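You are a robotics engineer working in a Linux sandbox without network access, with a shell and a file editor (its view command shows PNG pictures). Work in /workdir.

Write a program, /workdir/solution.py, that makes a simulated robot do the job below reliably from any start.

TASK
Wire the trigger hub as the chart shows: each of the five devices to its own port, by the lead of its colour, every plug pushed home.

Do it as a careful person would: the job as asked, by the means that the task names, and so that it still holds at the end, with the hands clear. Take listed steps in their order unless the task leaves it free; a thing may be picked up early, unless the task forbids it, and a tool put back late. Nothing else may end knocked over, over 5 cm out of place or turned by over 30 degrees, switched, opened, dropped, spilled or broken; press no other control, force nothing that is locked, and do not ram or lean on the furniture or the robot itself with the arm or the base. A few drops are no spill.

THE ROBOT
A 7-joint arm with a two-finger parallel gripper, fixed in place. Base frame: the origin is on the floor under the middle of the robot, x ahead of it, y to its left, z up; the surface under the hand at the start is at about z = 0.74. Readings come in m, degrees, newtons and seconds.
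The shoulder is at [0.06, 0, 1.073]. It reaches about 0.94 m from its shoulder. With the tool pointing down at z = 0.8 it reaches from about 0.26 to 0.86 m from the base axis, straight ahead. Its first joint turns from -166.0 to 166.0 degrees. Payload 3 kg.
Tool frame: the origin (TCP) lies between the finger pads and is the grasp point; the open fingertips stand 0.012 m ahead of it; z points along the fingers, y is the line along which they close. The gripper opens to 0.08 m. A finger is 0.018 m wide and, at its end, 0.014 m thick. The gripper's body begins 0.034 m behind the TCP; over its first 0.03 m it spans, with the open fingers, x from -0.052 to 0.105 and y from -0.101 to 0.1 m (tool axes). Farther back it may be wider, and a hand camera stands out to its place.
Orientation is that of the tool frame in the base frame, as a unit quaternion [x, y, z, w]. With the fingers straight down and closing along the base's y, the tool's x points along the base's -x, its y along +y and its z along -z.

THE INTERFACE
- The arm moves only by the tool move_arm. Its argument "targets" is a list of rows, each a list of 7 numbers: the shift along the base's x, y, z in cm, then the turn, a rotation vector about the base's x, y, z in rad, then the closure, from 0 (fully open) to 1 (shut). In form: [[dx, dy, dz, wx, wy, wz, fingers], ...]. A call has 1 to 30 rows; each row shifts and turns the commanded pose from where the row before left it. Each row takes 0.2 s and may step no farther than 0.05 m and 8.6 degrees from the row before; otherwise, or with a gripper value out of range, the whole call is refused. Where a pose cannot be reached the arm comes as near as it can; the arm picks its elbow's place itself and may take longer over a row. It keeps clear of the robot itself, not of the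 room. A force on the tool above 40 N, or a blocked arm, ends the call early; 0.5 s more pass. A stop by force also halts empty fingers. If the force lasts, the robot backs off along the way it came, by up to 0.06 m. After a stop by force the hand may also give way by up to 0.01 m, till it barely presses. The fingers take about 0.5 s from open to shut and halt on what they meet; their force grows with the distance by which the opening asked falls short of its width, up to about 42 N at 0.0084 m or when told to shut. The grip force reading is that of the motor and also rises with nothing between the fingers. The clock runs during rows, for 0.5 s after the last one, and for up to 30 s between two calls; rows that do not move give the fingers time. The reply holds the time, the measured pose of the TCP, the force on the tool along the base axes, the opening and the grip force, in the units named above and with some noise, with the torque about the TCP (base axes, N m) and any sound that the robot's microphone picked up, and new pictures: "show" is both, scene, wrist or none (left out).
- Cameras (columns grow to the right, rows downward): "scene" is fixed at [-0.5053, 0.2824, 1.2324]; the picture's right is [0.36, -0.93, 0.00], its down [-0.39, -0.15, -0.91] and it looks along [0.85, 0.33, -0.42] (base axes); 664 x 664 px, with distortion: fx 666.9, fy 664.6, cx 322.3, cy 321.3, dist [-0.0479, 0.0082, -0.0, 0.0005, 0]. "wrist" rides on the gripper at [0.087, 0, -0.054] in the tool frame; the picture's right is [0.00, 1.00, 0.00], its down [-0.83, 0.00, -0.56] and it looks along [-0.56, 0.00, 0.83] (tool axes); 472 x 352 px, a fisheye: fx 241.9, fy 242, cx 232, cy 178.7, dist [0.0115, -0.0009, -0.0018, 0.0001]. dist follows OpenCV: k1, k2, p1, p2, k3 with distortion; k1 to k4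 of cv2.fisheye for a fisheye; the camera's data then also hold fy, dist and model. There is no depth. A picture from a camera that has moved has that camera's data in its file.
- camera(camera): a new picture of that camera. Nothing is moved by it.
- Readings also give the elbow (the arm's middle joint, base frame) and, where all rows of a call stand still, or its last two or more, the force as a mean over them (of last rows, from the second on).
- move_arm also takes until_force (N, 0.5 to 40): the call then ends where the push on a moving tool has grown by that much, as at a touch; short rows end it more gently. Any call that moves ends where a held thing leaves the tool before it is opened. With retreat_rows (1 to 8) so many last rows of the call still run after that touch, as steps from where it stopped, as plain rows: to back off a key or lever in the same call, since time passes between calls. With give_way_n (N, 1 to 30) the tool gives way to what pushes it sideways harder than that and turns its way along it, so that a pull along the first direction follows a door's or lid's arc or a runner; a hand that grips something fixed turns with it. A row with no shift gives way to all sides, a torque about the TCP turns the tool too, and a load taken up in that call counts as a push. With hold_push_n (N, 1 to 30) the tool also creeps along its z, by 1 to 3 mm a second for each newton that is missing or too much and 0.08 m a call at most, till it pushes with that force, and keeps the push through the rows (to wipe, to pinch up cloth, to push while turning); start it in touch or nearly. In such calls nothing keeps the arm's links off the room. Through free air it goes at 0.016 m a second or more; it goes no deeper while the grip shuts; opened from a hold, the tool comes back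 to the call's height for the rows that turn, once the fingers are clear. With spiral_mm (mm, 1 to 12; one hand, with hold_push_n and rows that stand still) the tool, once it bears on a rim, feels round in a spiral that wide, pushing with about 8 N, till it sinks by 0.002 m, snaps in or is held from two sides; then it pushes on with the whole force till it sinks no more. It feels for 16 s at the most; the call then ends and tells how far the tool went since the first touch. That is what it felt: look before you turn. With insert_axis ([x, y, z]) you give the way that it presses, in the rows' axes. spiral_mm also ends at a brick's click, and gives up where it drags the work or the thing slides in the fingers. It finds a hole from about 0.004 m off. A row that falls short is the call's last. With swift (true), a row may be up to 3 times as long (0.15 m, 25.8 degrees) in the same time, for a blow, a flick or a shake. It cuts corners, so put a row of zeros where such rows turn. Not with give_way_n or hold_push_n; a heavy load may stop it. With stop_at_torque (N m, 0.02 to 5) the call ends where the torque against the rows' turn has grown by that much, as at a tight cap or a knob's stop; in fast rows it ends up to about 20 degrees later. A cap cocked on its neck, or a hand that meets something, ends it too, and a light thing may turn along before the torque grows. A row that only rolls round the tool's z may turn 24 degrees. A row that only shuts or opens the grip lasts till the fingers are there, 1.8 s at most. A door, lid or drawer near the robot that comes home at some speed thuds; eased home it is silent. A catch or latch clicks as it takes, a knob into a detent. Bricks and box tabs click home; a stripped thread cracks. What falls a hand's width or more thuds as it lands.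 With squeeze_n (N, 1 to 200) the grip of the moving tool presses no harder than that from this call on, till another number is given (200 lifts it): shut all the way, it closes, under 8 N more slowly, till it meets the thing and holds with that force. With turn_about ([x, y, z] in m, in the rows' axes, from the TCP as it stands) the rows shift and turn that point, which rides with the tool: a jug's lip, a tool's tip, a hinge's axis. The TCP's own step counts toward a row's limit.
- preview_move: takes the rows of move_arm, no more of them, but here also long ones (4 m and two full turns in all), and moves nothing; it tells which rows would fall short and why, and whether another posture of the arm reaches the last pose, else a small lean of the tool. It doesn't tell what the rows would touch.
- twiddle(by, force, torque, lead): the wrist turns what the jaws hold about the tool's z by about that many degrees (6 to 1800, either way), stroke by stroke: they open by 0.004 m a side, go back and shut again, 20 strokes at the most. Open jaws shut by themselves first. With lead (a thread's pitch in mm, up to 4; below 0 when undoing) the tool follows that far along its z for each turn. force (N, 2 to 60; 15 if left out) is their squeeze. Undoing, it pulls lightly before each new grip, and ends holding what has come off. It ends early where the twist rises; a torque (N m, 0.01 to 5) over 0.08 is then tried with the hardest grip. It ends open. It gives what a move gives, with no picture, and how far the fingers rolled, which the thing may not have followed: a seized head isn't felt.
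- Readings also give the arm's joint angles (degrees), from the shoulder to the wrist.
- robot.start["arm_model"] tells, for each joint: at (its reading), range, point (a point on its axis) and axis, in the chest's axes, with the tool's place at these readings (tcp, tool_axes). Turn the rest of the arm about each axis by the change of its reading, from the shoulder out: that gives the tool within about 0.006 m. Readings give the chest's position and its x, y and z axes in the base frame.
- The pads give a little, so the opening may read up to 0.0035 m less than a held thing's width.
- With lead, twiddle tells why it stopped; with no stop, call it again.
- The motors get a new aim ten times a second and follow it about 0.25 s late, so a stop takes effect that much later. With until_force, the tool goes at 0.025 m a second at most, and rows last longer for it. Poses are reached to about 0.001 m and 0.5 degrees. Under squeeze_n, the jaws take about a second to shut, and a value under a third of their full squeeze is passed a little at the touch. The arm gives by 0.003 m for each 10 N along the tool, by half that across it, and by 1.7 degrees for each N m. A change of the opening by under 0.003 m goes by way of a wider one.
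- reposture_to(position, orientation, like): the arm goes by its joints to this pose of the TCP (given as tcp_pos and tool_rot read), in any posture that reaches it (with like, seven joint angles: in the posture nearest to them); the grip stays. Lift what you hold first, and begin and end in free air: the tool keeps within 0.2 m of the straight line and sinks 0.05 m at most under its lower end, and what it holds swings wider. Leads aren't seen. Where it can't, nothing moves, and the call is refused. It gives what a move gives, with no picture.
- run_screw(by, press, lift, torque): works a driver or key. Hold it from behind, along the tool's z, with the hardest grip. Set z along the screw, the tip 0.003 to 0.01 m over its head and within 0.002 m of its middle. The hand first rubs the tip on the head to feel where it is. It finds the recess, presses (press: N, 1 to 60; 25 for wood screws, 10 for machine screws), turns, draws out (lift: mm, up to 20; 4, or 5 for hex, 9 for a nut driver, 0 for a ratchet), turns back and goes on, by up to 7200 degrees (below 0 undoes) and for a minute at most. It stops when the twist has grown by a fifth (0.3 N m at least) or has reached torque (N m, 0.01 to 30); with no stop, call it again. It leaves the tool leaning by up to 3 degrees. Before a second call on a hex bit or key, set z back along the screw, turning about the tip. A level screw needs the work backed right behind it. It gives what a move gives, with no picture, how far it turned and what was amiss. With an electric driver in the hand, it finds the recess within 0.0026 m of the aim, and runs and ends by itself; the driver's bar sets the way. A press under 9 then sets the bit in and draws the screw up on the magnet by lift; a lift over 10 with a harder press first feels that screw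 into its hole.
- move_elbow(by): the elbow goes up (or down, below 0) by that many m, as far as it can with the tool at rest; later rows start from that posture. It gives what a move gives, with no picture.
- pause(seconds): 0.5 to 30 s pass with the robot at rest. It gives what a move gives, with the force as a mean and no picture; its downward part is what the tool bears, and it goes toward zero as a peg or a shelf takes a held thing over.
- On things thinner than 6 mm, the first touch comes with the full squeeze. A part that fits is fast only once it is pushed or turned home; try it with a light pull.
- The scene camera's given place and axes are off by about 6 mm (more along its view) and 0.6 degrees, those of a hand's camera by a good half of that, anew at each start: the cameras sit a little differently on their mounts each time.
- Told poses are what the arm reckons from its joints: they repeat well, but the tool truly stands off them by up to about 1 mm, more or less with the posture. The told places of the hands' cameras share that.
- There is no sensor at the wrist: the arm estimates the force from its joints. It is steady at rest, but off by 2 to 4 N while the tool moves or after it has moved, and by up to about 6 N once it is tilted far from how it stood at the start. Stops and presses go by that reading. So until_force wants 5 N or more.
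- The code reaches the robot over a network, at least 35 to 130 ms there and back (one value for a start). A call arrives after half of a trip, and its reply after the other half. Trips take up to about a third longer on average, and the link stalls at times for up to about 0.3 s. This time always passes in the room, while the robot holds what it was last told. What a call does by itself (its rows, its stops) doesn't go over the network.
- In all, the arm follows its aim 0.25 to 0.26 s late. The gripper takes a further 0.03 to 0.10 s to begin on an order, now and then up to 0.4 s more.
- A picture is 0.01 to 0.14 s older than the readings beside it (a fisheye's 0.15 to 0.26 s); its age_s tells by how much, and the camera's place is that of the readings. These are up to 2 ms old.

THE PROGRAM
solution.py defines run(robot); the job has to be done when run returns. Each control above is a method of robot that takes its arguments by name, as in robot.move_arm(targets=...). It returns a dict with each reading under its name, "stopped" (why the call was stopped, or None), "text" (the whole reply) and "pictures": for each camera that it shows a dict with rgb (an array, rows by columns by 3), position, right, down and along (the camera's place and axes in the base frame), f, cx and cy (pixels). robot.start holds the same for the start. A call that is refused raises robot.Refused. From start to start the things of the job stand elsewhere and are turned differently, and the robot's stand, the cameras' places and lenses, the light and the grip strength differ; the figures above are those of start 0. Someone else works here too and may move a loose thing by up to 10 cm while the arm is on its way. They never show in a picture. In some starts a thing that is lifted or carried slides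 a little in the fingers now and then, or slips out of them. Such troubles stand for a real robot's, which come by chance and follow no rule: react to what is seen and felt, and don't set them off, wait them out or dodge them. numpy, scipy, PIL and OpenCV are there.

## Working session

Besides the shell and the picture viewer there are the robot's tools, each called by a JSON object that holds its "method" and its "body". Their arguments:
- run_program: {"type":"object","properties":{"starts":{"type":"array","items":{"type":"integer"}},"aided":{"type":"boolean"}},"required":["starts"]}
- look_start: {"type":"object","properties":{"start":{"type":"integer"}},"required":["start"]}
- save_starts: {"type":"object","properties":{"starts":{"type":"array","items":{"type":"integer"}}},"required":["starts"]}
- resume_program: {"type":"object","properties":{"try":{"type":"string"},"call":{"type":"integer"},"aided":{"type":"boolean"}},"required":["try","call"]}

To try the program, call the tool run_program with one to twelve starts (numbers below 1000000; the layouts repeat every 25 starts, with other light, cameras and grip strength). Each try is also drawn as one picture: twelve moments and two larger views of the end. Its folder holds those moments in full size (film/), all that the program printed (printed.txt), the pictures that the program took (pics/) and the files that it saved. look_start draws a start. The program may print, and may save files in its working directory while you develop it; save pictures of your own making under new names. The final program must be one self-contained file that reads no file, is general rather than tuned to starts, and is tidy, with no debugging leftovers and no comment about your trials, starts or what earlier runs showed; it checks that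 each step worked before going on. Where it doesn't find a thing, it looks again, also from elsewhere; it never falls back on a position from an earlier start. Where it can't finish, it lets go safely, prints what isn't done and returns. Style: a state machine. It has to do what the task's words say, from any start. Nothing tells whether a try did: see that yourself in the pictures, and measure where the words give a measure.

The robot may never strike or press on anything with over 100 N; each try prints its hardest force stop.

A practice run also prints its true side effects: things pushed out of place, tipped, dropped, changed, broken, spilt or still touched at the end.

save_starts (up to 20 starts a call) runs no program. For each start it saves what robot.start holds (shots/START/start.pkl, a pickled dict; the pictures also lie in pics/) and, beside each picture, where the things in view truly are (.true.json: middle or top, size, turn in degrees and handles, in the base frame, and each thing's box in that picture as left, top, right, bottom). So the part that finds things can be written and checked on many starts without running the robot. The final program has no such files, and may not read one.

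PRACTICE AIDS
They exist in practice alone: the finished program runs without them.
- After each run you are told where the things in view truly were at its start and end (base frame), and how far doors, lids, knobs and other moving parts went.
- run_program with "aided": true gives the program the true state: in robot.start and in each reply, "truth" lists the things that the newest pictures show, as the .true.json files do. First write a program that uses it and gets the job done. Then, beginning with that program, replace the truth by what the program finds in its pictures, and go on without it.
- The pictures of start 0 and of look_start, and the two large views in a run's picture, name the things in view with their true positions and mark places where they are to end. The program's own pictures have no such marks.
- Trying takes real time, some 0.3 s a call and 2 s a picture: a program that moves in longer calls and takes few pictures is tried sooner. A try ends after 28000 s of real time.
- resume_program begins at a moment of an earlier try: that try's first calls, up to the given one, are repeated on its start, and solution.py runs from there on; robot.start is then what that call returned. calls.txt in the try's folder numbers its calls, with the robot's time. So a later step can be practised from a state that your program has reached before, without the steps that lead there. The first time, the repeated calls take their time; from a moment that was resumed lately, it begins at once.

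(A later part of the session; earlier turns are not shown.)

View /workdir/tmp/m.png

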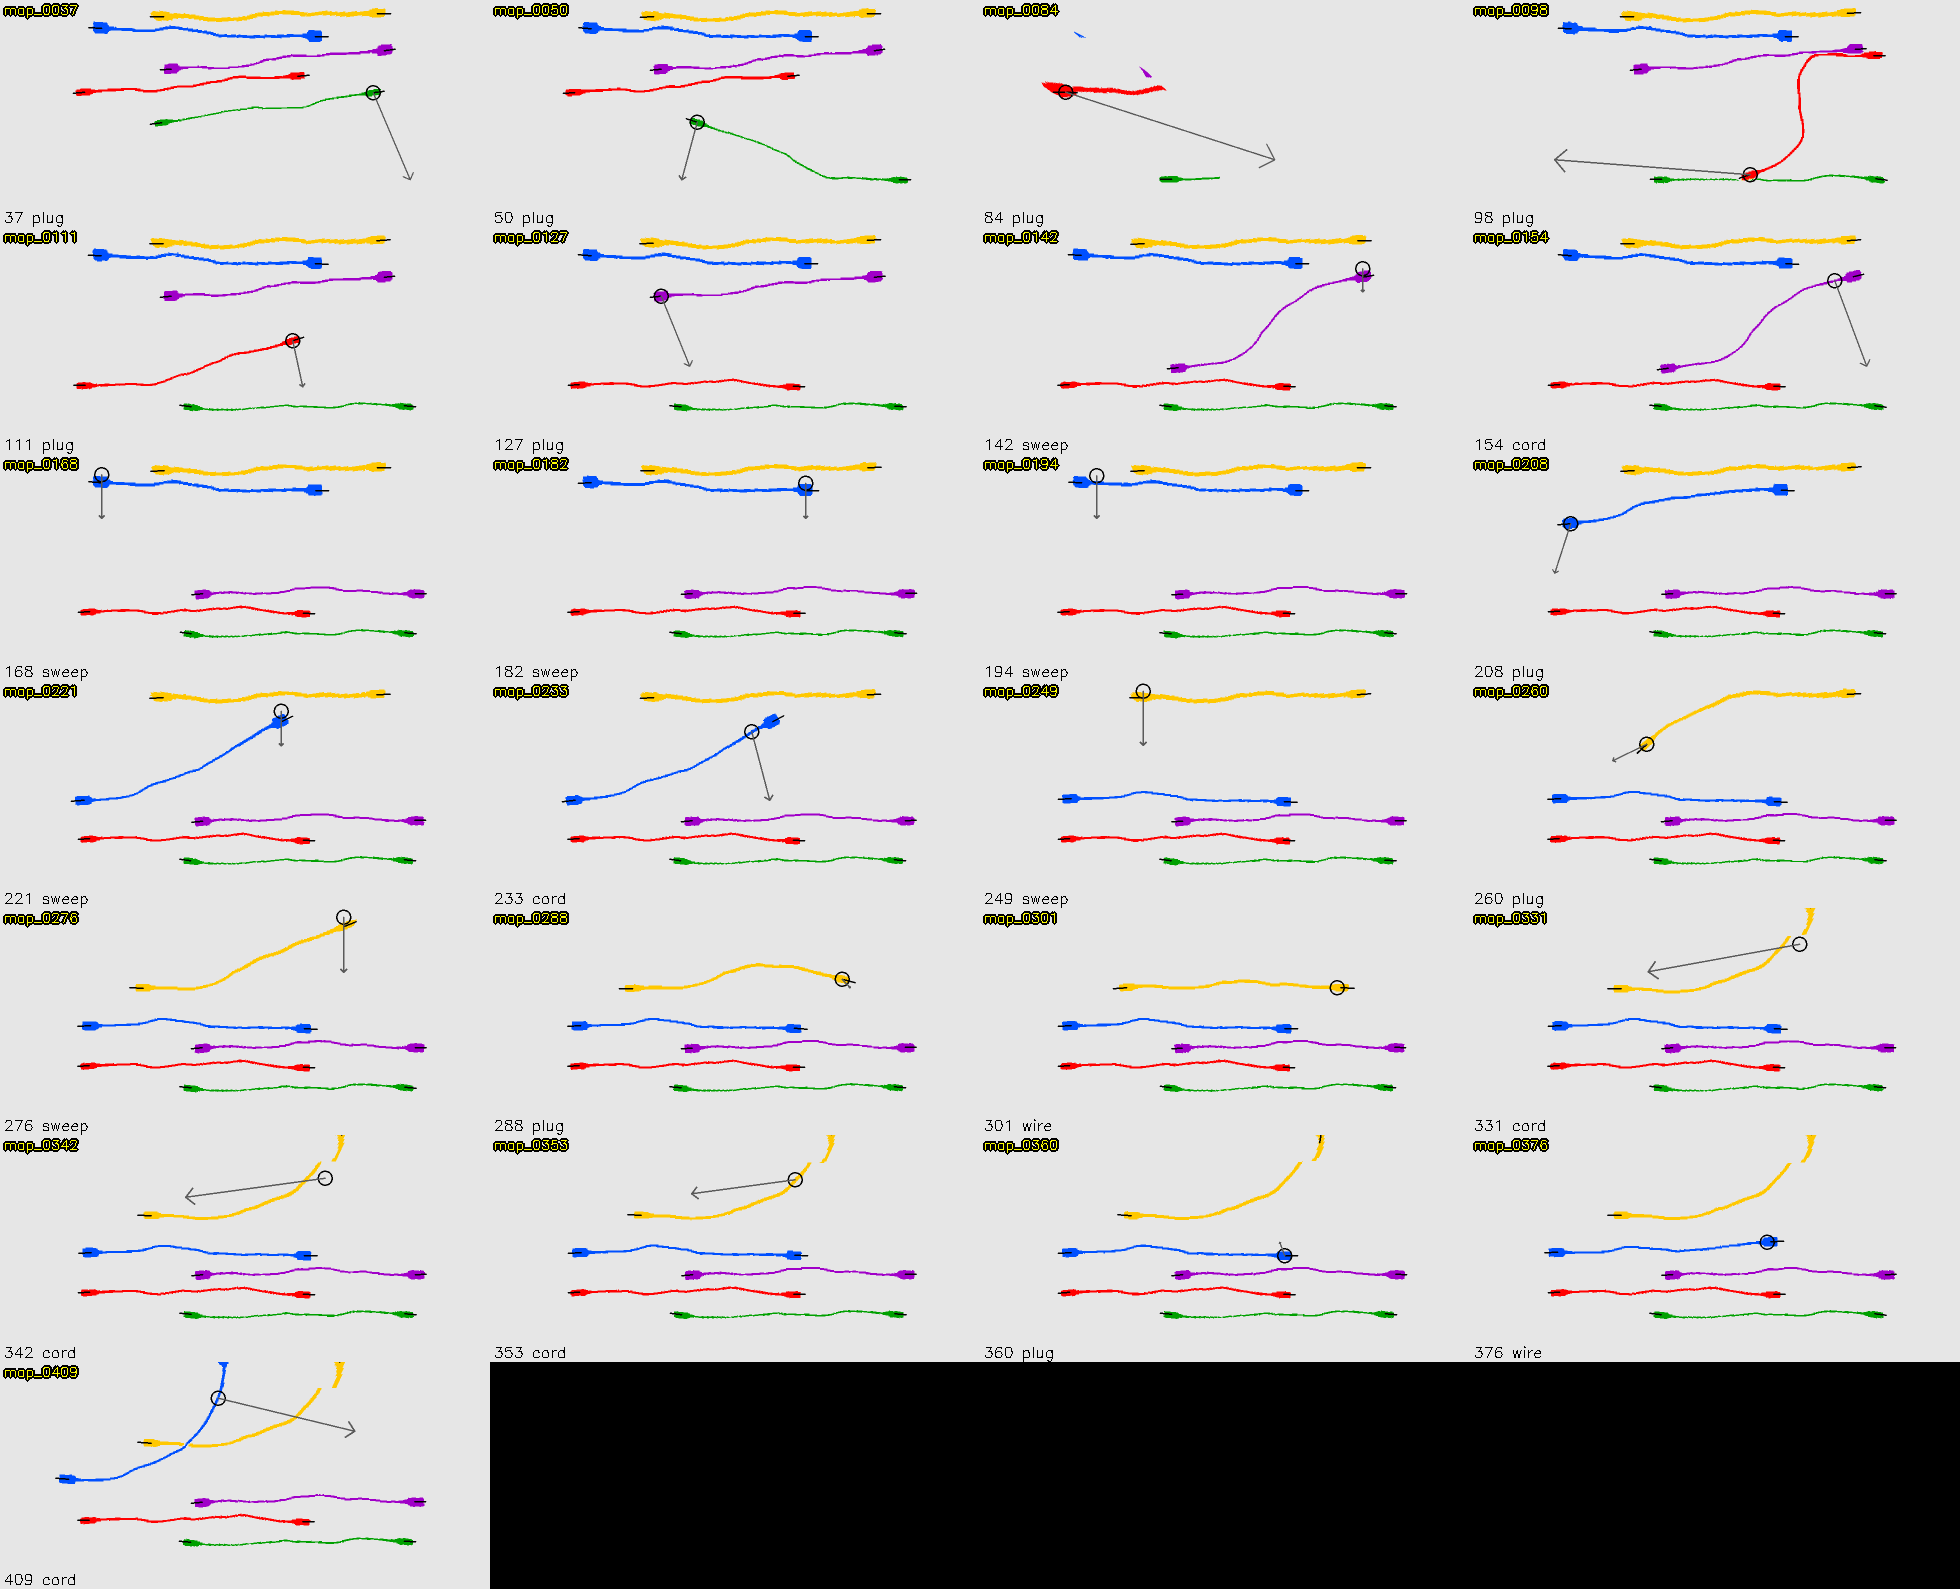

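```bash
cd /workdir && ls && ls dev && wc -l dev/p*.py && cat dev/p1_view.py
```

```text
dev
pics
runs
shots
solution.py
start0
tmp
base.py
build.sh
cam.py
dbg.py
e1.py
e2.py
ik.py
m1.py
m2.py
m3.py
m4.py
mont.py
p1_view.py
p2_leads.py
p3_arm.py
p4_plan.py
p5_job.py
pics.py
sub.py
t1.py
t2.py
t3.py
t4.py
t5.py
t6.py
t7.py
util.py
  281 dev/p1_view.py
  184 dev/p2_leads.py
  139 dev/p3_arm.py
  102 dev/p4_plan.py
  414 dev/p5_job.py
    9 dev/pics.py
 1129 total
import collections
import itertools

import cv2
import numpy as np
from scipy import ndimage
from scipy.optimize import least_squares
from scipy.spatial.transform import Rotation
from scipy.special import expit

# ------------------------------------------------------------------ the things
TABLE_Z = 0.74
PORT_HEIGHT = 0.0315                # a socket's middle over the table
PORT_PITCH = 0.042                  # between the hub's ports
PLATE = (0.030, 0.026)              # the coloured plate round a socket
HUES = {"red": 1, "yellow": 46, "green": 137, "blue": 221, "purple": 267}
COLOURS = list(HUES)
SOCKET = {"red": (0.0066, 0.0066), "yellow": (0.0046, 0.0046), "green": (0.0066, 0.0066),
          "blue": (0.0130, 0.0088), "purple": (0.0130, 0.0054)}
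FLAT = ("blue", "purple")           # box-shaped plugs; the others are round
UP = np.array([0.0, 0.0, 1.0])


def heading(angle):
    return np.array([np.cos(angle), np.sin(angle), 0.0])


def leftward(angle):
    return np.array([-np.sin(angle), np.cos(angle), 0.0])


def wrap(angle):
    return (angle + np.pi) % (2 * np.pi) - np.pi


def box_corners(*spans):
    return np.array(list(itertools.product(*spans)), float)


def disc(radius):
    return cv2.getStructuringElement(cv2.MORPH_ELLIPSE, (2 * radius + 1, 2 * radius + 1))


# -------------------------------------------------------------------- pictures
class View:
    """A picture with its camera; `mount` corrects the camera's told pose."""

    def __init__(self, picture, mount=None, reading=None):
        u, _, vt = np.linalg.svd(np.array([picture[k] for k in ("right", "down", "along")], float))
        self.told_axes = u @ vt
        self.told_place = np.array(picture["position"], float)
        self.focal = np.array([picture["f"], picture.get("fy", picture["f"])], float)
        self.centre = np.array([picture["cx"], picture["cy"]], float)
        self.dist = np.array(picture.get("dist", np.zeros(5)), float)
        self.fisheye = picture.get("model") == "fisheye"
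        self.remount(np.zeros(6) if mount is None else mount)
        self._balance(np.asarray(picture["rgb"], np.float32))
        self.hand = np.zeros(self.label.shape, np.uint8)
        if reading is not None:
            self._mark_hand(reading)

    def remount(self, mount):
        self.axes = Rotation.from_rotvec(mount[3:]).as_matrix() @ self.told_axes
        self.place = self.told_place + mount[:3] @ self.told_axes

    def _balance(self, rgb):
        """Scale the picture so that the table is a neutral 1, and label its colours."""
        sample = rgb[::4, ::4].reshape(-1, 3)
        light = sample.mean(1)
        pale = (light > np.percentile(light, 50)) & (np.ptp(sample, axis=1) < 0.25 * light)
        self.rgb = rgb / np.maximum(np.median(sample[pale] if pale.any() else sample, 0), 1).astype(np.float32)
        hue, saturation, value = cv2.split(cv2.cvtColor(cv2.GaussianBlur(self.rgb, (0, 0), 0.6), cv2.COLOR_RGB2HSV))
        self.chroma = saturation * value
        self.label = np.full(hue.shape, -1, np.int8)
        vivid = (saturation > 0.22) & (self.chroma > 0.085)
        for index, colour in enumerate(COLOURS):
            strength = saturation * (vivid & (np.abs((hue - HUES[colour] + 180) % 360 - 180) < 19))
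            self.label[strength > 0.5 * cv2.dilate(strength, disc(2))] = index

    def _mark_hand(self, reading):
        """Mark the pixels that the robot's own fingers and hand hide."""
        tcp, axes = np.array(reading["tcp_pos"]), Rotation.from_quat(reading["tool_rot"]).as_matrix()
        half = reading["grip_width"] / 2
        parts = [box_corners((-0.02, 0.02), (y, y + 0.05), (-0.042, -0.035)) for y in np.arange(-0.1, 0.1, 0.05)]
        for side in (1, -1):
            pad = box_corners((-0.009, 0.009), (half, half + 0.014), (-0.008, 0.012))
            root = box_corners((-0.011, 0.011), (half + 0.012, half + 0.028), (-0.036, -0.022))
            parts += [pad * [1, side, 1], np.vstack([pad[pad[:, 2] < 0], root]) * [1, side, 1]]
        for part in parts:
            outline = cv2.convexHull(np.rint(self.project(tcp + part @ axes.T)).astype(np.int32))
            cv2.fillConvexPoly(self.hand, outline, 1)

    def mask(self, colour):
        return self.label == COLOURS.index(colour)

    def edge_distance(self, colour):
        """Each pixel's distance from the edge of the colour, below 0 inside it."""
        mask = self.mask(colour).astype(np.uint8)
        inner, outer = (cv2.distanceTransform(m, cv2.DIST_L2, 5) for m in (mask, 1 - mask))
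        return cv2.GaussianBlur(np.where(mask, 0.5 - inner, np.minimum(outer, 50) - 0.5), (0, 0), 0.7)

    def project(self, points):
        x, y, z = np.moveaxis((np.asarray(points, float) - self.place) @ self.axes.T, -1, 0)
        if self.fisheye:
            radius = np.hypot(x, y) + 1e-12
            angle = np.arctan2(radius, z)
            scale = angle * self._radial(angle ** 2) / radius
        else:
            z = np.maximum(z, 1e-3)
            scale = self._radial((x * x + y * y) / z ** 2) / z
        return np.stack([x * scale, y * scale], -1) * self.focal + self.centre

    def _radial(self, square):
        k = self.dist[:4] if self.fisheye else self.dist[:2]
        return 1 + square * np.polyval(k[::-1], square)

    def rays(self, pixels):
        flat = (np.asarray(pixels, float) - self.centre) / self.focal
        bent = np.linalg.norm(flat, axis=-1, keepdims=True) + 1e-12
        true = bent
        for _ in range(5):
            true = bent / self._radial(true ** 2)
        angle = true if self.fisheye else np.arctan(true)
        return np.concatenate([flat / bent * np.sin(angle), np.cos(angle)], -1) @ self.axes

    def on_plane(self, pixels, point, normal):
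        rays = self.rays(pixels)
        return self.place + rays * (((point - self.place) @ normal) / (rays @ normal))[..., None]

    def grain(self, points):
        """How much of the table a pixel covers at these points."""
        return np.sum((points - self.place) ** 2, -1) / (self.place[2] - TABLE_Z) / self.focal[0]

    def inside(self, pixels, margin=2):
        """Whether the pixels lie in the usable part of the picture."""
        height, width = self.label.shape
        x, y = np.moveaxis(pixels, -1, 0)
        good = (x > margin) & (y > margin) & (x < width - 1 - margin) & (y < height - 1 - margin)
        if self.fisheye:
            good &= np.hypot(x - width / 2, y - height / 2) < 0.52 * width - margin
        return good

    def sample(self, layer, points, outside=0):
        """What a layer of the picture holds where the points show."""
        pixels = self.project(points)
        seen = self.inside(pixels)
        x, y = np.moveaxis(np.where(seen[..., None], np.rint(pixels), 0).astype(int), -1, 0)
        return np.where(seen, layer[y, x], outside)


# ----------------------------------------------------------------------- ports
def plate_points(centre, yaw, across, upward):
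    """Points of a port's face; `yaw` is the way in which a plug goes in."""
    across, upward = np.meshgrid(across, upward)
    return centre[..., None, :] + across.reshape(-1, 1) * leftward(yaw) + upward.reshape(-1, 1) * UP


def plate_score(view, colour, centre, yaw):
    """Near 1 where the colour fills a plate at this place, with a dark housing round it."""
    strength = view.chroma * view.mask(colour)
    inner = view.sample(strength, plate_points(centre, yaw, np.linspace(-0.012, 0.012, 4), [-0.01, -0.007, 0.007, 0.01]))
    beside = plate_points(centre, yaw, [-0.0195, 0.0195], [-0.008, 0, 0.008])
    outer = np.concatenate([beside, plate_points(centre, yaw, [-0.01, 0, 0.01], [-0.019, 0.019])], -2)
    contrast = 1 - view.sample(strength, outer).mean(-1) / (inner.mean(-1) + 1e-6)
    dark = (view.sample(view.rgb.min(2), beside, 1) < 0.55).mean(-1)
    return (inner > 0.5 * inner.max(-1, keepdims=True)).mean(-1) * np.clip(1.5 * contrast, 0, 1) * (0.5 + 0.5 * dark)


def find_hub(view):
    """The hub as (middle port, yaw, colours from the right to the left), or None."""
    level = np.array([0, 0, TABLE_Z + PORT_HEIGHT])
    spots = []
    for colour in COLOURS:
        _, _, stats, centres = cv2.connectedComponentsWithStats(view.mask(colour).astype(np.uint8))
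        for pixel in centres[1:][stats[1:, cv2.CC_STAT_AREA] >= 12]:
            if view.rays(pixel)[2] < -0.05:
                spots.append((colour, view.on_plane(pixel, level, UP)))
    best, best_score = None, 0.5
    for (first_colour, first), (last_colour, last) in itertools.combinations(spots, 2):
        if first_colour == last_colour or abs(np.linalg.norm(last - first) / (4 * PORT_PITCH) - 1) > 0.15:
            continue
        yaw = np.arctan2(first[0] - last[0], last[1] - first[1])
        places = np.linspace(first, last, 5)
        if heading(yaw) @ (first - view.place) < 0:
            yaw, places = wrap(yaw + np.pi), places[::-1]
        scores = np.array([plate_score(view, c, places, yaw) for c in COLOURS]).T
        order = scores.argmax(1)
        if len(set(order)) == 5 and scores.max(1).mean() > best_score:
            best, best_score = (places[2], yaw, [COLOURS[i] for i in order]), scores.max(1).mean()
    return best


def fit_plate(view, colour, centre, yaw):
    """The pixel of a socket's middle, from a fit of plate and socket; None unless it is in clear view."""
    corners = view.project(plate_points(centre, yaw, [-0.024, 0.024], [-0.022, 0.022]))
    rim = view.project(plate_points(centre, yaw, [-0.016, 0.016], [-0.014, 0.014]))
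    if not view.inside(rim).all() or view.sample(view.hand, plate_points(
            centre, yaw, np.linspace(-0.017, 0.017, 5), np.linspace(-0.014, 0.014, 5))).any():
        return None
    low = np.maximum(corners.min(0), 0).astype(int)
    high = np.minimum(corners.max(0), np.array(view.label.shape[::-1]) - 1).astype(int)
    pixels = np.stack(np.meshgrid(np.arange(low[0], high[0] + 1), np.arange(low[1], high[1] + 1)), -1).reshape(-1, 2)
    face = np.array([leftward(yaw), UP])
    spots = (view.on_plane(pixels, centre, heading(yaw)) - centre) @ face.T
    rgb = view.rgb[pixels[:, 1], pixels[:, 0]]
    blur = 0.55 * np.array(PLATE) / [np.linalg.norm(rim[1] - rim[0]), np.linalg.norm(rim[2] - rim[0])]
    half_plate, half_socket = np.array(PLATE) / 2, np.array(SOCKET[colour]) / 2

    def misfit(shift, near):
        offset = np.abs(spots[near] - shift)
        plate = expit((half_plate - offset) / blur).prod(1)
        if colour in FLAT:
            socket, ring = (expit((half_socket + grow - offset) / blur).prod(1) for grow in (0, 0.0008))
        else:
            radius = np.linalg.norm(offset, axis=1)
            socket, ring = (expit((half_socket[0] + grow - radius) / blur.mean()) for grow in (0, 0.0008))
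        slope = spots[near] * 50 * plate[:, None]
        basis = np.column_stack([np.ones(len(plate)), plate, socket, ring, slope])
        return (basis @ np.linalg.lstsq(basis, rgb[near], rcond=None)[0] - rgb[near]).ravel()

    shift = np.zeros(2)
    for _ in range(2):
        near = (np.abs(spots - shift) < half_plate + [0.003, 0.0018]).all(1)
        if near.sum() < 100:
            return None
        fit = least_squares(misfit, shift, args=(near,), x_scale=0.001, diff_step=None, max_nfev=12)
        shift = fit.x
    unexplained = np.mean(fit.fun ** 2) / rgb[near].var(0).mean()
    found = centre + shift @ face
    if unexplained > 0.35 or plate_score(view, colour, found, yaw) < 0.55:
        return None
    return view.project(found)


def find_device(views, colour, hub, yaw):
    """Where a plate of this colour stands in line with the hub, or None."""
    sideways = np.arange(0.125, 0.6, 0.002)
    along, depth = np.meshgrid(np.r_[-sideways, sideways], np.arange(-0.021, 0.022, 0.003))
    places = hub + along.reshape(-1, 1) * leftward(yaw) + depth.reshape(-1, 1) * heading(yaw)
    scores = np.max([plate_score(view, colour, places, yaw) for view in views], 0) - 4 * np.abs(depth.ravel())
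    best = places[scores.argmax()]
    close = (scores > scores.max() - 0.1) & (np.linalg.norm(places - best, axis=1) < 0.012)
    return places[close].mean(0) if scores.max() > 0.55 else None


class Port:
    def __init__(self, colour, on_hub, place):
        self.colour, self.on_hub, self.place = colour, on_hub, place
        self.sightings = []
        self.wired = False
        self.gap = 0.0                  # how far its plug stands out, if it is not home

    def __str__(self):
        return f"the {self.colour} port of the {'hub' if self.on_hub else 'device'}"


def adjust(ports, yaw, mount):
    """Fit the ports' places and the hand camera's mount to all sightings; returns the row's yaw and the mount."""
    views = {id(view): view for port in ports for view, _ in port.sightings}
    hub = [port for port in ports if port.on_hub]
    devices = [port for port in ports if not port.on_hub]
    steps = (np.arange(5) - 2)[:, None] * PORT_PITCH

    def places(x):
        return np.vstack([x[7:10] + steps * leftward(x[6]), x[10:].reshape(-1, 3)])

    def misfit(x):
        for view in views.values():
            view.remount(x[:6])
        seen = [view.project(place) - pixel for port, place in zip(hub + devices, places(x))
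                for view, pixel in port.sightings]
        level = (places(x)[:, 2] - TABLE_Z - PORT_HEIGHT) / 0.0005
        in_line = (places(x)[5:] - x[7:10]) @ heading(x[6]) / 0.004
        return np.concatenate(seen + [level, in_line, x[:3] / 0.005, x[3:6] / 0.007, 20 * (x[7:] - guess[7:])])

    guess = np.concatenate([mount, [yaw], hub[2].place] + [port.place for port in devices])
    x = least_squares(misfit, guess, loss="soft_l1", f_scale=1.0, x_scale=0.001, max_nfev=30).x
    misfit(x)
    for port, place in zip(hub + devices, places(x)):
        port.place = place
    return x[6], x[:6]
```

```bash
cd /workdir && cat dev/p2_leads.py
```

```text
# ----------------------------------------------------------------------- leads
BODY = 0.028                        # length of a plug's coloured body
PLUG_HEIGHT = 0.013
TIP = {"red": 0.009, "yellow": 0.013, "green": 0.009, "blue": 0.012, "purple": 0.008}
CORD = 0.004                        # a cord's thickness
LEAD_SPAN = 0.42                    # between the two plugs of a lead that lies straight
CORD_STEP = 0.008
CELL = 0.001
MAP_S, MAP_D = (-0.50, 0.48), (0.006, 0.46)


def plug_width(colour):
    return 0.017 if colour in FLAT else 0.013


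class Row:
    """The line of the ports: s runs to the left along it, d from it toward the robot."""

    def __init__(self, hub, yaw):
        self.origin, self.yaw = np.array([hub[0], hub[1], TABLE_Z]), yaw
        self.axes = np.array([leftward(yaw), -heading(yaw), UP])

    def at(self, s, d, height=0.0):
        return self.origin + np.stack(np.broadcast_arrays(s, d, height), -1) @ self.axes

    def s(self, points):
        return (points - self.origin) @ self.axes[0]

    def d(self, points):
        return (points - self.origin) @ self.axes[1]


class Plug:
    """A plug's pose: the middle of its body, the way its tip points, and how far the tip is raised."""

    def __init__(self, colour, place, yaw, pitch=0.0):
        self.colour, self.place, self.yaw, self.pitch = colour, place, yaw, pitch
        self.match = 0.0

    @property
    def axes(self):
        return Rotation.from_euler("ZY", [self.yaw, -self.pitch]).as_matrix()

    @property
    def tip(self):
        return self.place + self.axes[:, 0] * (BODY / 2 + TIP[self.colour])

    def moved(self, change):
        """The plug shifted along its own axes, turned and pitched."""
        return Plug(self.colour, self.place + self.axes @ change[:3], self.yaw + change[3], self.pitch + change[4])

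    def world(self, points):
        return self.place + points @ self.axes.T

    def outline(self, view):
        """Points of the body, in its own axes, that form its outline in the view, apart from the cord's root."""
        angle = np.linspace(0, 2 * np.pi, 24, endpoint=False)
        circle = np.column_stack([np.cos(angle), np.sin(angle)])
        section = np.sign(circle) * np.abs(circle) ** (0.15 if self.colour in FLAT else 1.0)
        section *= [plug_width(self.colour) / 2, PLUG_HEIGHT / 2]
        body = np.array([(x, *point) for x in (-BODY / 2, BODY / 2) for point in section])
        pixels = view.project(self.world(body))
        hull = cv2.convexHull(pixels.astype(np.float32), returnPoints=False).ravel()
        hull = np.append(hull, hull[0])
        run = np.append(0, np.cumsum(np.linalg.norm(np.diff(pixels[hull], axis=0), axis=1)))
        points = np.column_stack([np.interp(np.linspace(0, run[-1], 60, endpoint=False), run, v) for v in body[hull].T])
        root = np.array([(x, *point) for x in (-BODY / 2, -BODY / 2 - 0.015) for point in 0.0045 * circle])
        root = cv2.convexHull(view.project(self.world(root)).astype(np.float32))
        pixels = view.project(self.world(points))
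        free = np.array([cv2.pointPolygonTest(root, (float(x), float(y)), False) < 0 for x, y in pixels])
        return points[free & view.inside(pixels)]

    def fitted(self, views, slack, up_to=BODY):
        """The pose that fits the body's outline, from its back `up_to` so far; `slack` says how free each change is."""
        edges = [view.edge_distance(self.colour) for view in views]

        def gaps(x, outlines):
            plug = self.moved(x[:5] * slack)
            return np.concatenate([ndimage.map_coordinates(edge, view.project(plug.world(points)).T[::-1], order=1)
                                   for view, edge, points in zip(views, edges, outlines)]) - 0.3 * x[5]

        def misfit(x, outlines, softness):
            gap = gaps(x, outlines)
            return np.append(np.sign(gap) * softness * np.sqrt(np.log1p((gap / softness) ** 2)), x)

        x, probes = np.zeros(6), 0.01 * np.eye(6)
        for softness in (3.0, 1.2, 0.7):
            outlines = [self.moved(x[:5] * slack).outline(view) for view in views]
            outlines = [points[points[:, 0] <= up_to - BODY / 2 + 1e-6] for points in outlines]
            if min(map(len, outlines)) < 15:
                return Plug(self.colour, self.place, self.yaw, self.pitch)
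            x = least_squares(misfit, x, lambda v, *args: np.transpose(
                [misfit(v + probe, *args) - misfit(v - probe, *args) for probe in probes]) / 0.02,
                args=(outlines, softness), max_nfev=12).x
        plug = self.moved(x[:5] * slack)
        plug.match = np.mean(np.abs(gaps(x, outlines)) < 1.3)
        return plug


LYING = np.array([0.005, 0.005, 1e-5, 0.2, 1e-4])      # the slack of a plug that lies flat on the table,
RESTING = np.array([0.005, 0.005, 0.002, 0.2, 0.03])   # of one that may rest on something,
HELD = np.array([0.001, 0.001, 0.002, 0.01, 0.03])     # of one in the fingers
SEATED = np.array([0.005, 0.001, 1e-4, 0.01, 0.01])    # and of one in its port


def seating(view, port, yaw):
    """Whether the port holds a plug, and how far that stands out if it is not home."""
    home = Plug(port.colour, port.place - BODY / 2 * heading(yaw), yaw)
    starts = [home.moved([-gap, 0, 0, 0, 0]) for gap in np.linspace(0, TIP[port.colour], 3)]
    plug = max((start.fitted([view], SEATED, up_to=0.016) for start in starts), key=lambda plug: plug.match)
    gap, aside, _ = home.axes.T @ (home.place - plug.place)
    body = plug.world(box_corners(np.linspace(-BODY / 2 + 0.002, 0.002, 8), [-0.004, 0, 0.004], [0]))
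    if (plug.match < 0.6 or abs(aside) > 0.003 or not -0.003 < gap < TIP[port.colour] + 0.002
            or view.sample(view.mask(port.colour), body).mean() < 0.85):
        return False, 0.0
    return True, gap if gap > 0.0025 else 0.0


class Layout:
    """The table in front of the row as seen from above, each spot taken from the view that shows it best."""

    def __init__(self, row, views):
        self.row, self.views = row, views
        self.points = row.at(*np.meshgrid(np.arange(*MAP_S, CELL), np.arange(*MAP_D, CELL)), CORD)
        self.label = np.full(self.points.shape[:2], -1, np.int8)
        finest = np.full(self.label.shape, np.inf)
        for view in views:
            label = view.sample(np.where(view.hand, -2, view.label), self.points, -2)
            grain = view.grain(self.points)
            better = (label > -2) & (grain < finest)
            self.label[better], finest[better] = label[better], grain[better]
        self.thick = {colour: cv2.morphologyEx(self.mask(colour), cv2.MORPH_OPEN, disc(4)) for colour in COLOURS}

    def mask(self, colour):
        return (self.label == COLOURS.index(colour)).astype(np.uint8)

    def others(self, colour):
        return ((self.label >= 0) & (self.label != COLOURS.index(colour))).astype(np.uint8)

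    def sample(self, layer, points):
        cells = np.array([self.row.d(points) - MAP_D[0], self.row.s(points) - MAP_S[0]]) / CELL
        return ndimage.map_coordinates(layer, cells.reshape(2, -1), float, order=1).reshape(cells.shape[1:])

    def plugs(self, colour):
        """The loose plugs of this colour, from the right to the left."""
        own, found = self.mask(colour).astype(np.float32), []
        fill, smooth = cv2.GaussianBlur(own, (0, 0), 6), cv2.blur(own, (5, 5))
        yaws = np.linspace(-np.pi, np.pi, 72, endpoint=False)
        ways = np.array([heading(yaw) for yaw in yaws])[:, None]
        while fill.max() > 0.55 and len(found) < 2:
            cell = np.unravel_index(fill.argmax(), fill.shape)
            cv2.circle(fill, (int(cell[1]), int(cell[0])), 22, 0, -1)
            place = self.points[cell] + (PLUG_HEIGHT / 2 - CORD) * UP
            behind = self.sample(smooth, place - ways * np.arange(0.012, 0.04, 0.002)[:, None]).mean(1)
            view = min(self.views, key=lambda v: v.grain(place) + v.sample(v.hand, place, 1))
            plug = Plug(colour, place, yaws[behind.argmax()]).fitted([view], LYING)
            if plug.match > 0.5:
                found.append(plug)
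        return sorted(found, key=lambda plug: self.row.s(plug.place))

    def cord(self, plug, length=0.2):
        """Points along the cord that leaves a plug."""
        worth = cv2.GaussianBlur(self.mask(plug.colour) + np.float32(0.3) * self.others(plug.colour), (0, 0), 1.5)
        paths = (plug.place - BODY / 2 * heading(plug.yaw))[None, None]
        yaws, scores = np.array([plug.yaw + np.pi]), np.zeros(1)
        turns = np.linspace(-0.3, 0.3, 7)
        for _ in range(int(length / CORD_STEP)):
            yaws = (yaws[:, None] + turns).ravel()
            paths = np.repeat(paths, len(turns), 0)
            ends = paths[:, -1] + CORD_STEP * np.column_stack([np.cos(yaws), np.sin(yaws), 0 * yaws])
            scores = (scores[:, None] - 2 * turns ** 2).ravel() + self.sample(worth, ends)
            best = np.argsort(-scores)[:80]
            paths, yaws, scores = np.concatenate([paths, ends[:, None]], 1)[best], yaws[best], scores[best]
        return paths[0]

    def lying_over(self, plug):
        """The colours of the leads that hide a stretch of this plug's half of its cord."""
        path = self.cord(plug)
        points = np.concatenate([np.linspace(a, b, 8, endpoint=False) for a, b in zip(path, path[1:])])
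        across = np.cross(UP, np.gradient(points, axis=0))[:, None] / CELL * np.linspace(-0.003, 0.003, 7)[:, None]
        seen = {colour: self.sample(self.mask(colour), points[:, None] + across).max(1) > 0.5 for colour in COLOURS}
        return {colour for colour in COLOURS if np.sum(seen[colour] & ~seen[plug.colour]) >= 3}
```

```bash
cd /workdir && cat dev/p3_arm.py dev/p4_plan.py
```

```text
# --------------------------------------------------------------------- the arm
SHOULDER = np.array([0.06, 0.0, 1.073])
MAX_OPENING = 0.08
HOVER = 0.145                       # with its TCP this high over the table the hand clears every device
HAND = np.vstack([box_corners((-0.022, 0.022), (-0.102, 0.102), (-0.034, -0.10)),      # body
                  box_corners([-0.054], (-0.04, 0.04), (-0.04, -0.09)),                # housing on its front
                  box_corners([0.102], (-0.018, 0.018), (-0.044, -0.07))])             # camera

Pose = collections.namedtuple("Pose", "place yaw lean")


class Setback(Exception):
    """A step did not work out; the state machine recovers and looks again."""


def tool_axes(yaw, lean):
    """Fingers down, the camera behind them as seen along `yaw`, the hand leaning back by `lean`."""
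    return Rotation.from_euler("ZY", [yaw, -lean]).as_matrix() @ np.diag([-1.0, 1.0, -1.0])


def wrist_turn(place, yaw):
    """How far the last joint stands from the middle of its range."""
    return wrap(yaw - np.arctan2(place[1] - SHOULDER[1], place[0] - SHOULDER[0]) - np.pi / 4)


def wrist_yaw(place, yaw):
    """The yaw, unwrapped so that it runs over the range of the last joint."""
    return np.arctan2(place[1] - SHOULDER[1], place[0] - SHOULDER[0]) + np.pi / 4 + wrist_turn(place, yaw)


def touch_height(lean):
    """The TCP's height over the table when the fingertips touch it."""
    return 0.0126 * np.cos(lean) + 0.009 * abs(np.sin(lean))


def at_height(place, height):
    return np.array([place[0], place[1], TABLE_Z + height])


class Arm:
    def __init__(self, robot):
        self.robot = robot
        self.reading = robot.start
        self.opening = MAX_OPENING
        self.mount = np.zeros(6)
        self.snapped = False

    @property
    def place(self):
        return np.array(self.reading["tcp_pos"], float)

    @property
    def axes(self):
        return Rotation.from_quat(self.reading["tool_rot"]).as_matrix()

    @property
    def angles(self):
        """The hand's yaw, lean and sideways roll."""
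        yaw, pitch, roll = Rotation.from_matrix(self.axes @ np.diag([-1.0, 1.0, -1.0])).as_euler("ZYX")
        return np.array([wrist_yaw(self.place, yaw), -pitch, roll])

    @property
    def pose(self):
        return Pose(self.place, *self.angles[:2])

    @property
    def force(self):
        return np.array(self.reading["force"], float)

    @property
    def width(self):
        return self.reading["grip_width"]

    def row(self, shift=(0, 0, 0), turn=(0, 0, 0)):
        return [float(v) for v in (*np.multiply(shift, 100), *turn, 1 - self.opening / MAX_OPENING)]

    def send(self, rows, **options):
        """Run the rows; tells whether they ran to their end."""
        for first in range(0, len(rows), 30):
            self.reading = self.robot.move_arm(targets=rows[first:first + 30], **options)
            self.snapped |= any(line.startswith("heard") and "snap" in line for line in self.reading["text"].split("\n"))
            if self.reading["stopped"]:
                return False
        return True

    def route(self, poses, step, turn_step=0.13):
        """For each pose, the rows that lead on to it."""
        place, angles, legs = self.place, self.angles, []
        for goal, yaw, lean in poses:
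            goal_angles = np.array([wrist_yaw(goal, yaw), lean, 0.0])
            count = int(max(np.linalg.norm(goal - place) / step, np.linalg.norm(goal_angles - angles) / turn_step)) + 1
            turns = Rotation.from_euler("ZYX", np.linspace(angles, goal_angles, count + 1) * [1, -1, 1])
            legs.append([self.row((goal - place) / count, turn) for turn in (turns[1:] * turns[:-1].inv()).as_rotvec()])
            place, angles = goal, goal_angles
        return legs

    def can_reach(self, pose):
        above = pose._replace(place=at_height(pose.place, HOVER))
        return "fall short" not in self.robot.preview_move(targets=sum(self.route([above, pose], 0.15, 0.4), []))["text"]

    def drive(self, rows):
        if not self.send(rows):
            raise Setback("the arm was stopped: " + self.reading["stopped"])

    def follow(self, poses, step=0.045):
        self.drive(sum(self.route(poses, step), []))

    def travel(self, pose, opening):
        """Go to a pose by way of the height at which nothing is in the way; the fingers are set up there."""
        poses = [end._replace(place=at_height(end.place, max(end.place[2] - TABLE_Z, HOVER))) for end in (self.pose, pose)]
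        rise = self.route(poses[:1], 0.045)[0]
        self.opening = opening
        self.drive(rise + sum(self.route(poses + [pose], 0.045)[1:], []))

    def settle(self, pose, within=0.0004):
        """Go to a nearby pose, and take out what is left of the error."""
        for _ in range(4):
            distance = np.linalg.norm(pose.place - self.place)
            angle = Rotation.from_matrix(tool_axes(pose.yaw, pose.lean) @ self.axes.T).magnitude()
            if distance < within and angle < 0.007:
                return
            self.follow([pose], 0.02)
        if distance > 0.002 or angle > 0.03:
            raise Setback("the arm did not reach its pose")

    def shift(self, vector, step, **options):
        count = int(np.linalg.norm(vector) / step) + 1
        return self.send([self.row(np.asarray(vector) / count)] * count, **options)

    def grip(self, opening):
        self.opening = opening
        self.send([self.row()] * 2)

    def look(self):
        """A hand-camera picture, taken with the arm at rest."""
        self.send([self.row()], show="wrist")
        return View(self.reading["pictures"]["wrist"], self.mount, self.reading)


# -------------------------------------------------------------------- planning
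LEAN = np.radians(25)               # leaning back so, the hand keeps off the devices while it works at their feet
ROOM = 0.125                        # this far from the row the hand may turn freely
PLAY = 0.008                        # by this much the fingers open wider than what they take
LANES = (0.365, 0.325, 0.285, 0.245, 0.165)      # where the leads wait, out of the way of the wired ones

Move = collections.namedtuple("Move", "cost kind plug offset pose goal")


def hand_is_clear(row, pose):
    """Whether the hand keeps off the row of devices and off the plugs in their ports."""
    corners = pose.place + HAND @ tool_axes(pose.yaw, pose.lean).T
    return (row.d(corners) > np.where(corners[:, 2] > TABLE_Z + 0.043, 0.008, 0.048)).all()


def crowding(layout, colour, place, yaw, half_width):
    """How many square mm of other leads, and of other plugs, lie in a strip that the fingers need."""
    along, across = np.meshgrid(np.arange(-0.0105, 0.011, CELL), np.arange(-half_width, half_width, CELL))
    points = place + along[..., None] * heading(yaw) + across[..., None] * leftward(yaw)
    plugs = sum(thick for other, thick in layout.thick.items() if other != colour)
    return layout.sample(layout.others(colour), points).sum(), layout.sample(plugs, points).sum()


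def finger_span(width):
    """Half the width of the strip that the open fingers cover round a thing."""
    return (width + PLAY) / 2 + 0.015


def carry_moves(layout, plug, goal, goal_yaw):
    """The ways to take a plug, or its cord, and lay the plug down at the goal."""
    cord = layout.cord(plug)
    holds = [(abs(offset) * 20, offset, plug.place - offset * heading(plug.yaw), plug.yaw, plug_width(plug.colour))
             for offset in (0.0, -0.007, 0.007)]
    for index in range(3, len(cord) - 2):
        offset, way = BODY / 2 + index * CORD_STEP, cord[index - 2] - cord[index + 2]
        holds.append((0.8 + 10 * offset, offset, cord[index], np.arctan2(way[1], way[0]), CORD + 0.004))
    moves = []
    for cost, offset, place, yaw, width in holds:
        leads, plugs = crowding(layout, plug.colour, place, yaw, finger_span(width))
        on_cord = offset > BODY / 2
        between, _ = crowding(layout, plug.colour, place, yaw, width / 2)
        if plugs > 5 or (on_cord and leads > 5):
            continue
        height = touch_height(0) + (0.0003 if on_cord else 0.003 if leads > 5 else 0.001)
        for flip in (0, np.pi):
            pose = Pose(at_height(place, height), yaw + flip, 0.0)
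            end = Pose(at_height(goal - offset * heading(goal_yaw), height + 0.001), goal_yaw + flip, 0.0)
            turns = [wrist_turn(p.place, p.yaw) for p in (pose, end)]
            if max(np.abs(turns)) < 2.55 and abs(turns[1] - turns[0]) < np.pi and hand_is_clear(layout.row, pose):
                total = cost + min(leads, 100) / 300 + between / 50 + max(np.abs(turns)) / 50
                moves.append(Move(total, "cord" if on_cord else "plug", plug, offset, pose, end))
    return moves


def sweep_moves(layout, plug):
    """The ways to set the shut fingers down between the row and a lead, and push the lead out from the row."""
    row, cord = layout.row, layout.cord(plug)
    body = plug.world(box_corners(np.linspace(-BODY / 2, BODY / 2 + TIP[plug.colour], 6),
                                  np.array([-0.5, 0.5]) * plug_width(plug.colour), [0]))
    own = np.vstack([body, cord + CORD / 2 * heading(row.yaw)])
    spots = [(1.0, 0.0, plug.place)]
    spots += [(1.5 + 10 * index * CORD_STEP, BODY / 2 + index * CORD_STEP, cord[index]) for index in range(2, len(cord))]
    moves = []
    for cost, offset, spot in spots:
        s = row.s(spot)
        if row.d(spot) > ROOM - 0.005:
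            continue
        nearest = row.d(own[np.abs(row.s(own) - s) < 0.018]).min()
        for d in np.arange(nearest - 0.006, 0.0215, -0.002):
            if crowding(layout, plug.colour, row.at(s, d - 0.005), row.yaw, 0.016)[0] < 3:
                pose, end = (Pose(row.at(s, v, touch_height(LEAN) + 0.0008), row.yaw, LEAN) for v in (d, ROOM + 0.01))
                moves.append(Move(cost + 20 * (nearest - d - 0.006), "sweep", plug, offset, pose, end))
                break
    return moves


def wiring_grip(layout, plug, back, lean):
    """The pose in which to take a plug for its port, `back` behind its front; None if the hand has no room."""
    place = at_height(plug.place + (BODY / 2 - back) * heading(plug.yaw), touch_height(lean) + 0.0005)
    pose = Pose(place, plug.yaw, lean)
    leads, _ = crowding(layout, plug.colour, place, plug.yaw, finger_span(plug_width(plug.colour)))
    roomy = leads < 8 and hand_is_clear(layout.row, pose) and abs(wrist_turn(place, plug.yaw)) < 2.55
    return pose if roomy else None


def clear_spot(layout, plug, anchor, anchored):
    """A place and yaw where a plug can be taken for its port, while its other end stays at the anchor."""
    row = layout.row
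    room = cv2.distanceTransform(1 - layout.others(plug.colour), cv2.DIST_L2, 5) * CELL
    spots = row.at(*np.meshgrid(np.arange(-0.38, 0.37, 0.01), np.arange(0.14, 0.37, 0.01))).reshape(-1, 3)
    ways = spots - at_height(anchor, 0)
    slack = LEAD_SPAN - (0.02 if anchored else 0.0) - np.linalg.norm(ways, axis=1)
    if anchored:
        ways += 0.07 * heading(row.yaw)
    yaws = np.arctan2(ways[:, 1], ways[:, 0])
    distance = np.linalg.norm(spots - plug.place, axis=1)
    turn = np.abs([wrist_turn(spot, yaw) for spot, yaw in zip(spots, yaws)])
    cost = (distance + (distance < 0.025) + 2 * np.abs(slack) + anchored * (slack < 0)
            + 20 * np.maximum(0.042 - layout.sample(room, spots), 0) + np.maximum(turn - 2.0, 0))
    return spots[cost.argmin()], yaws[cost.argmin()]
```

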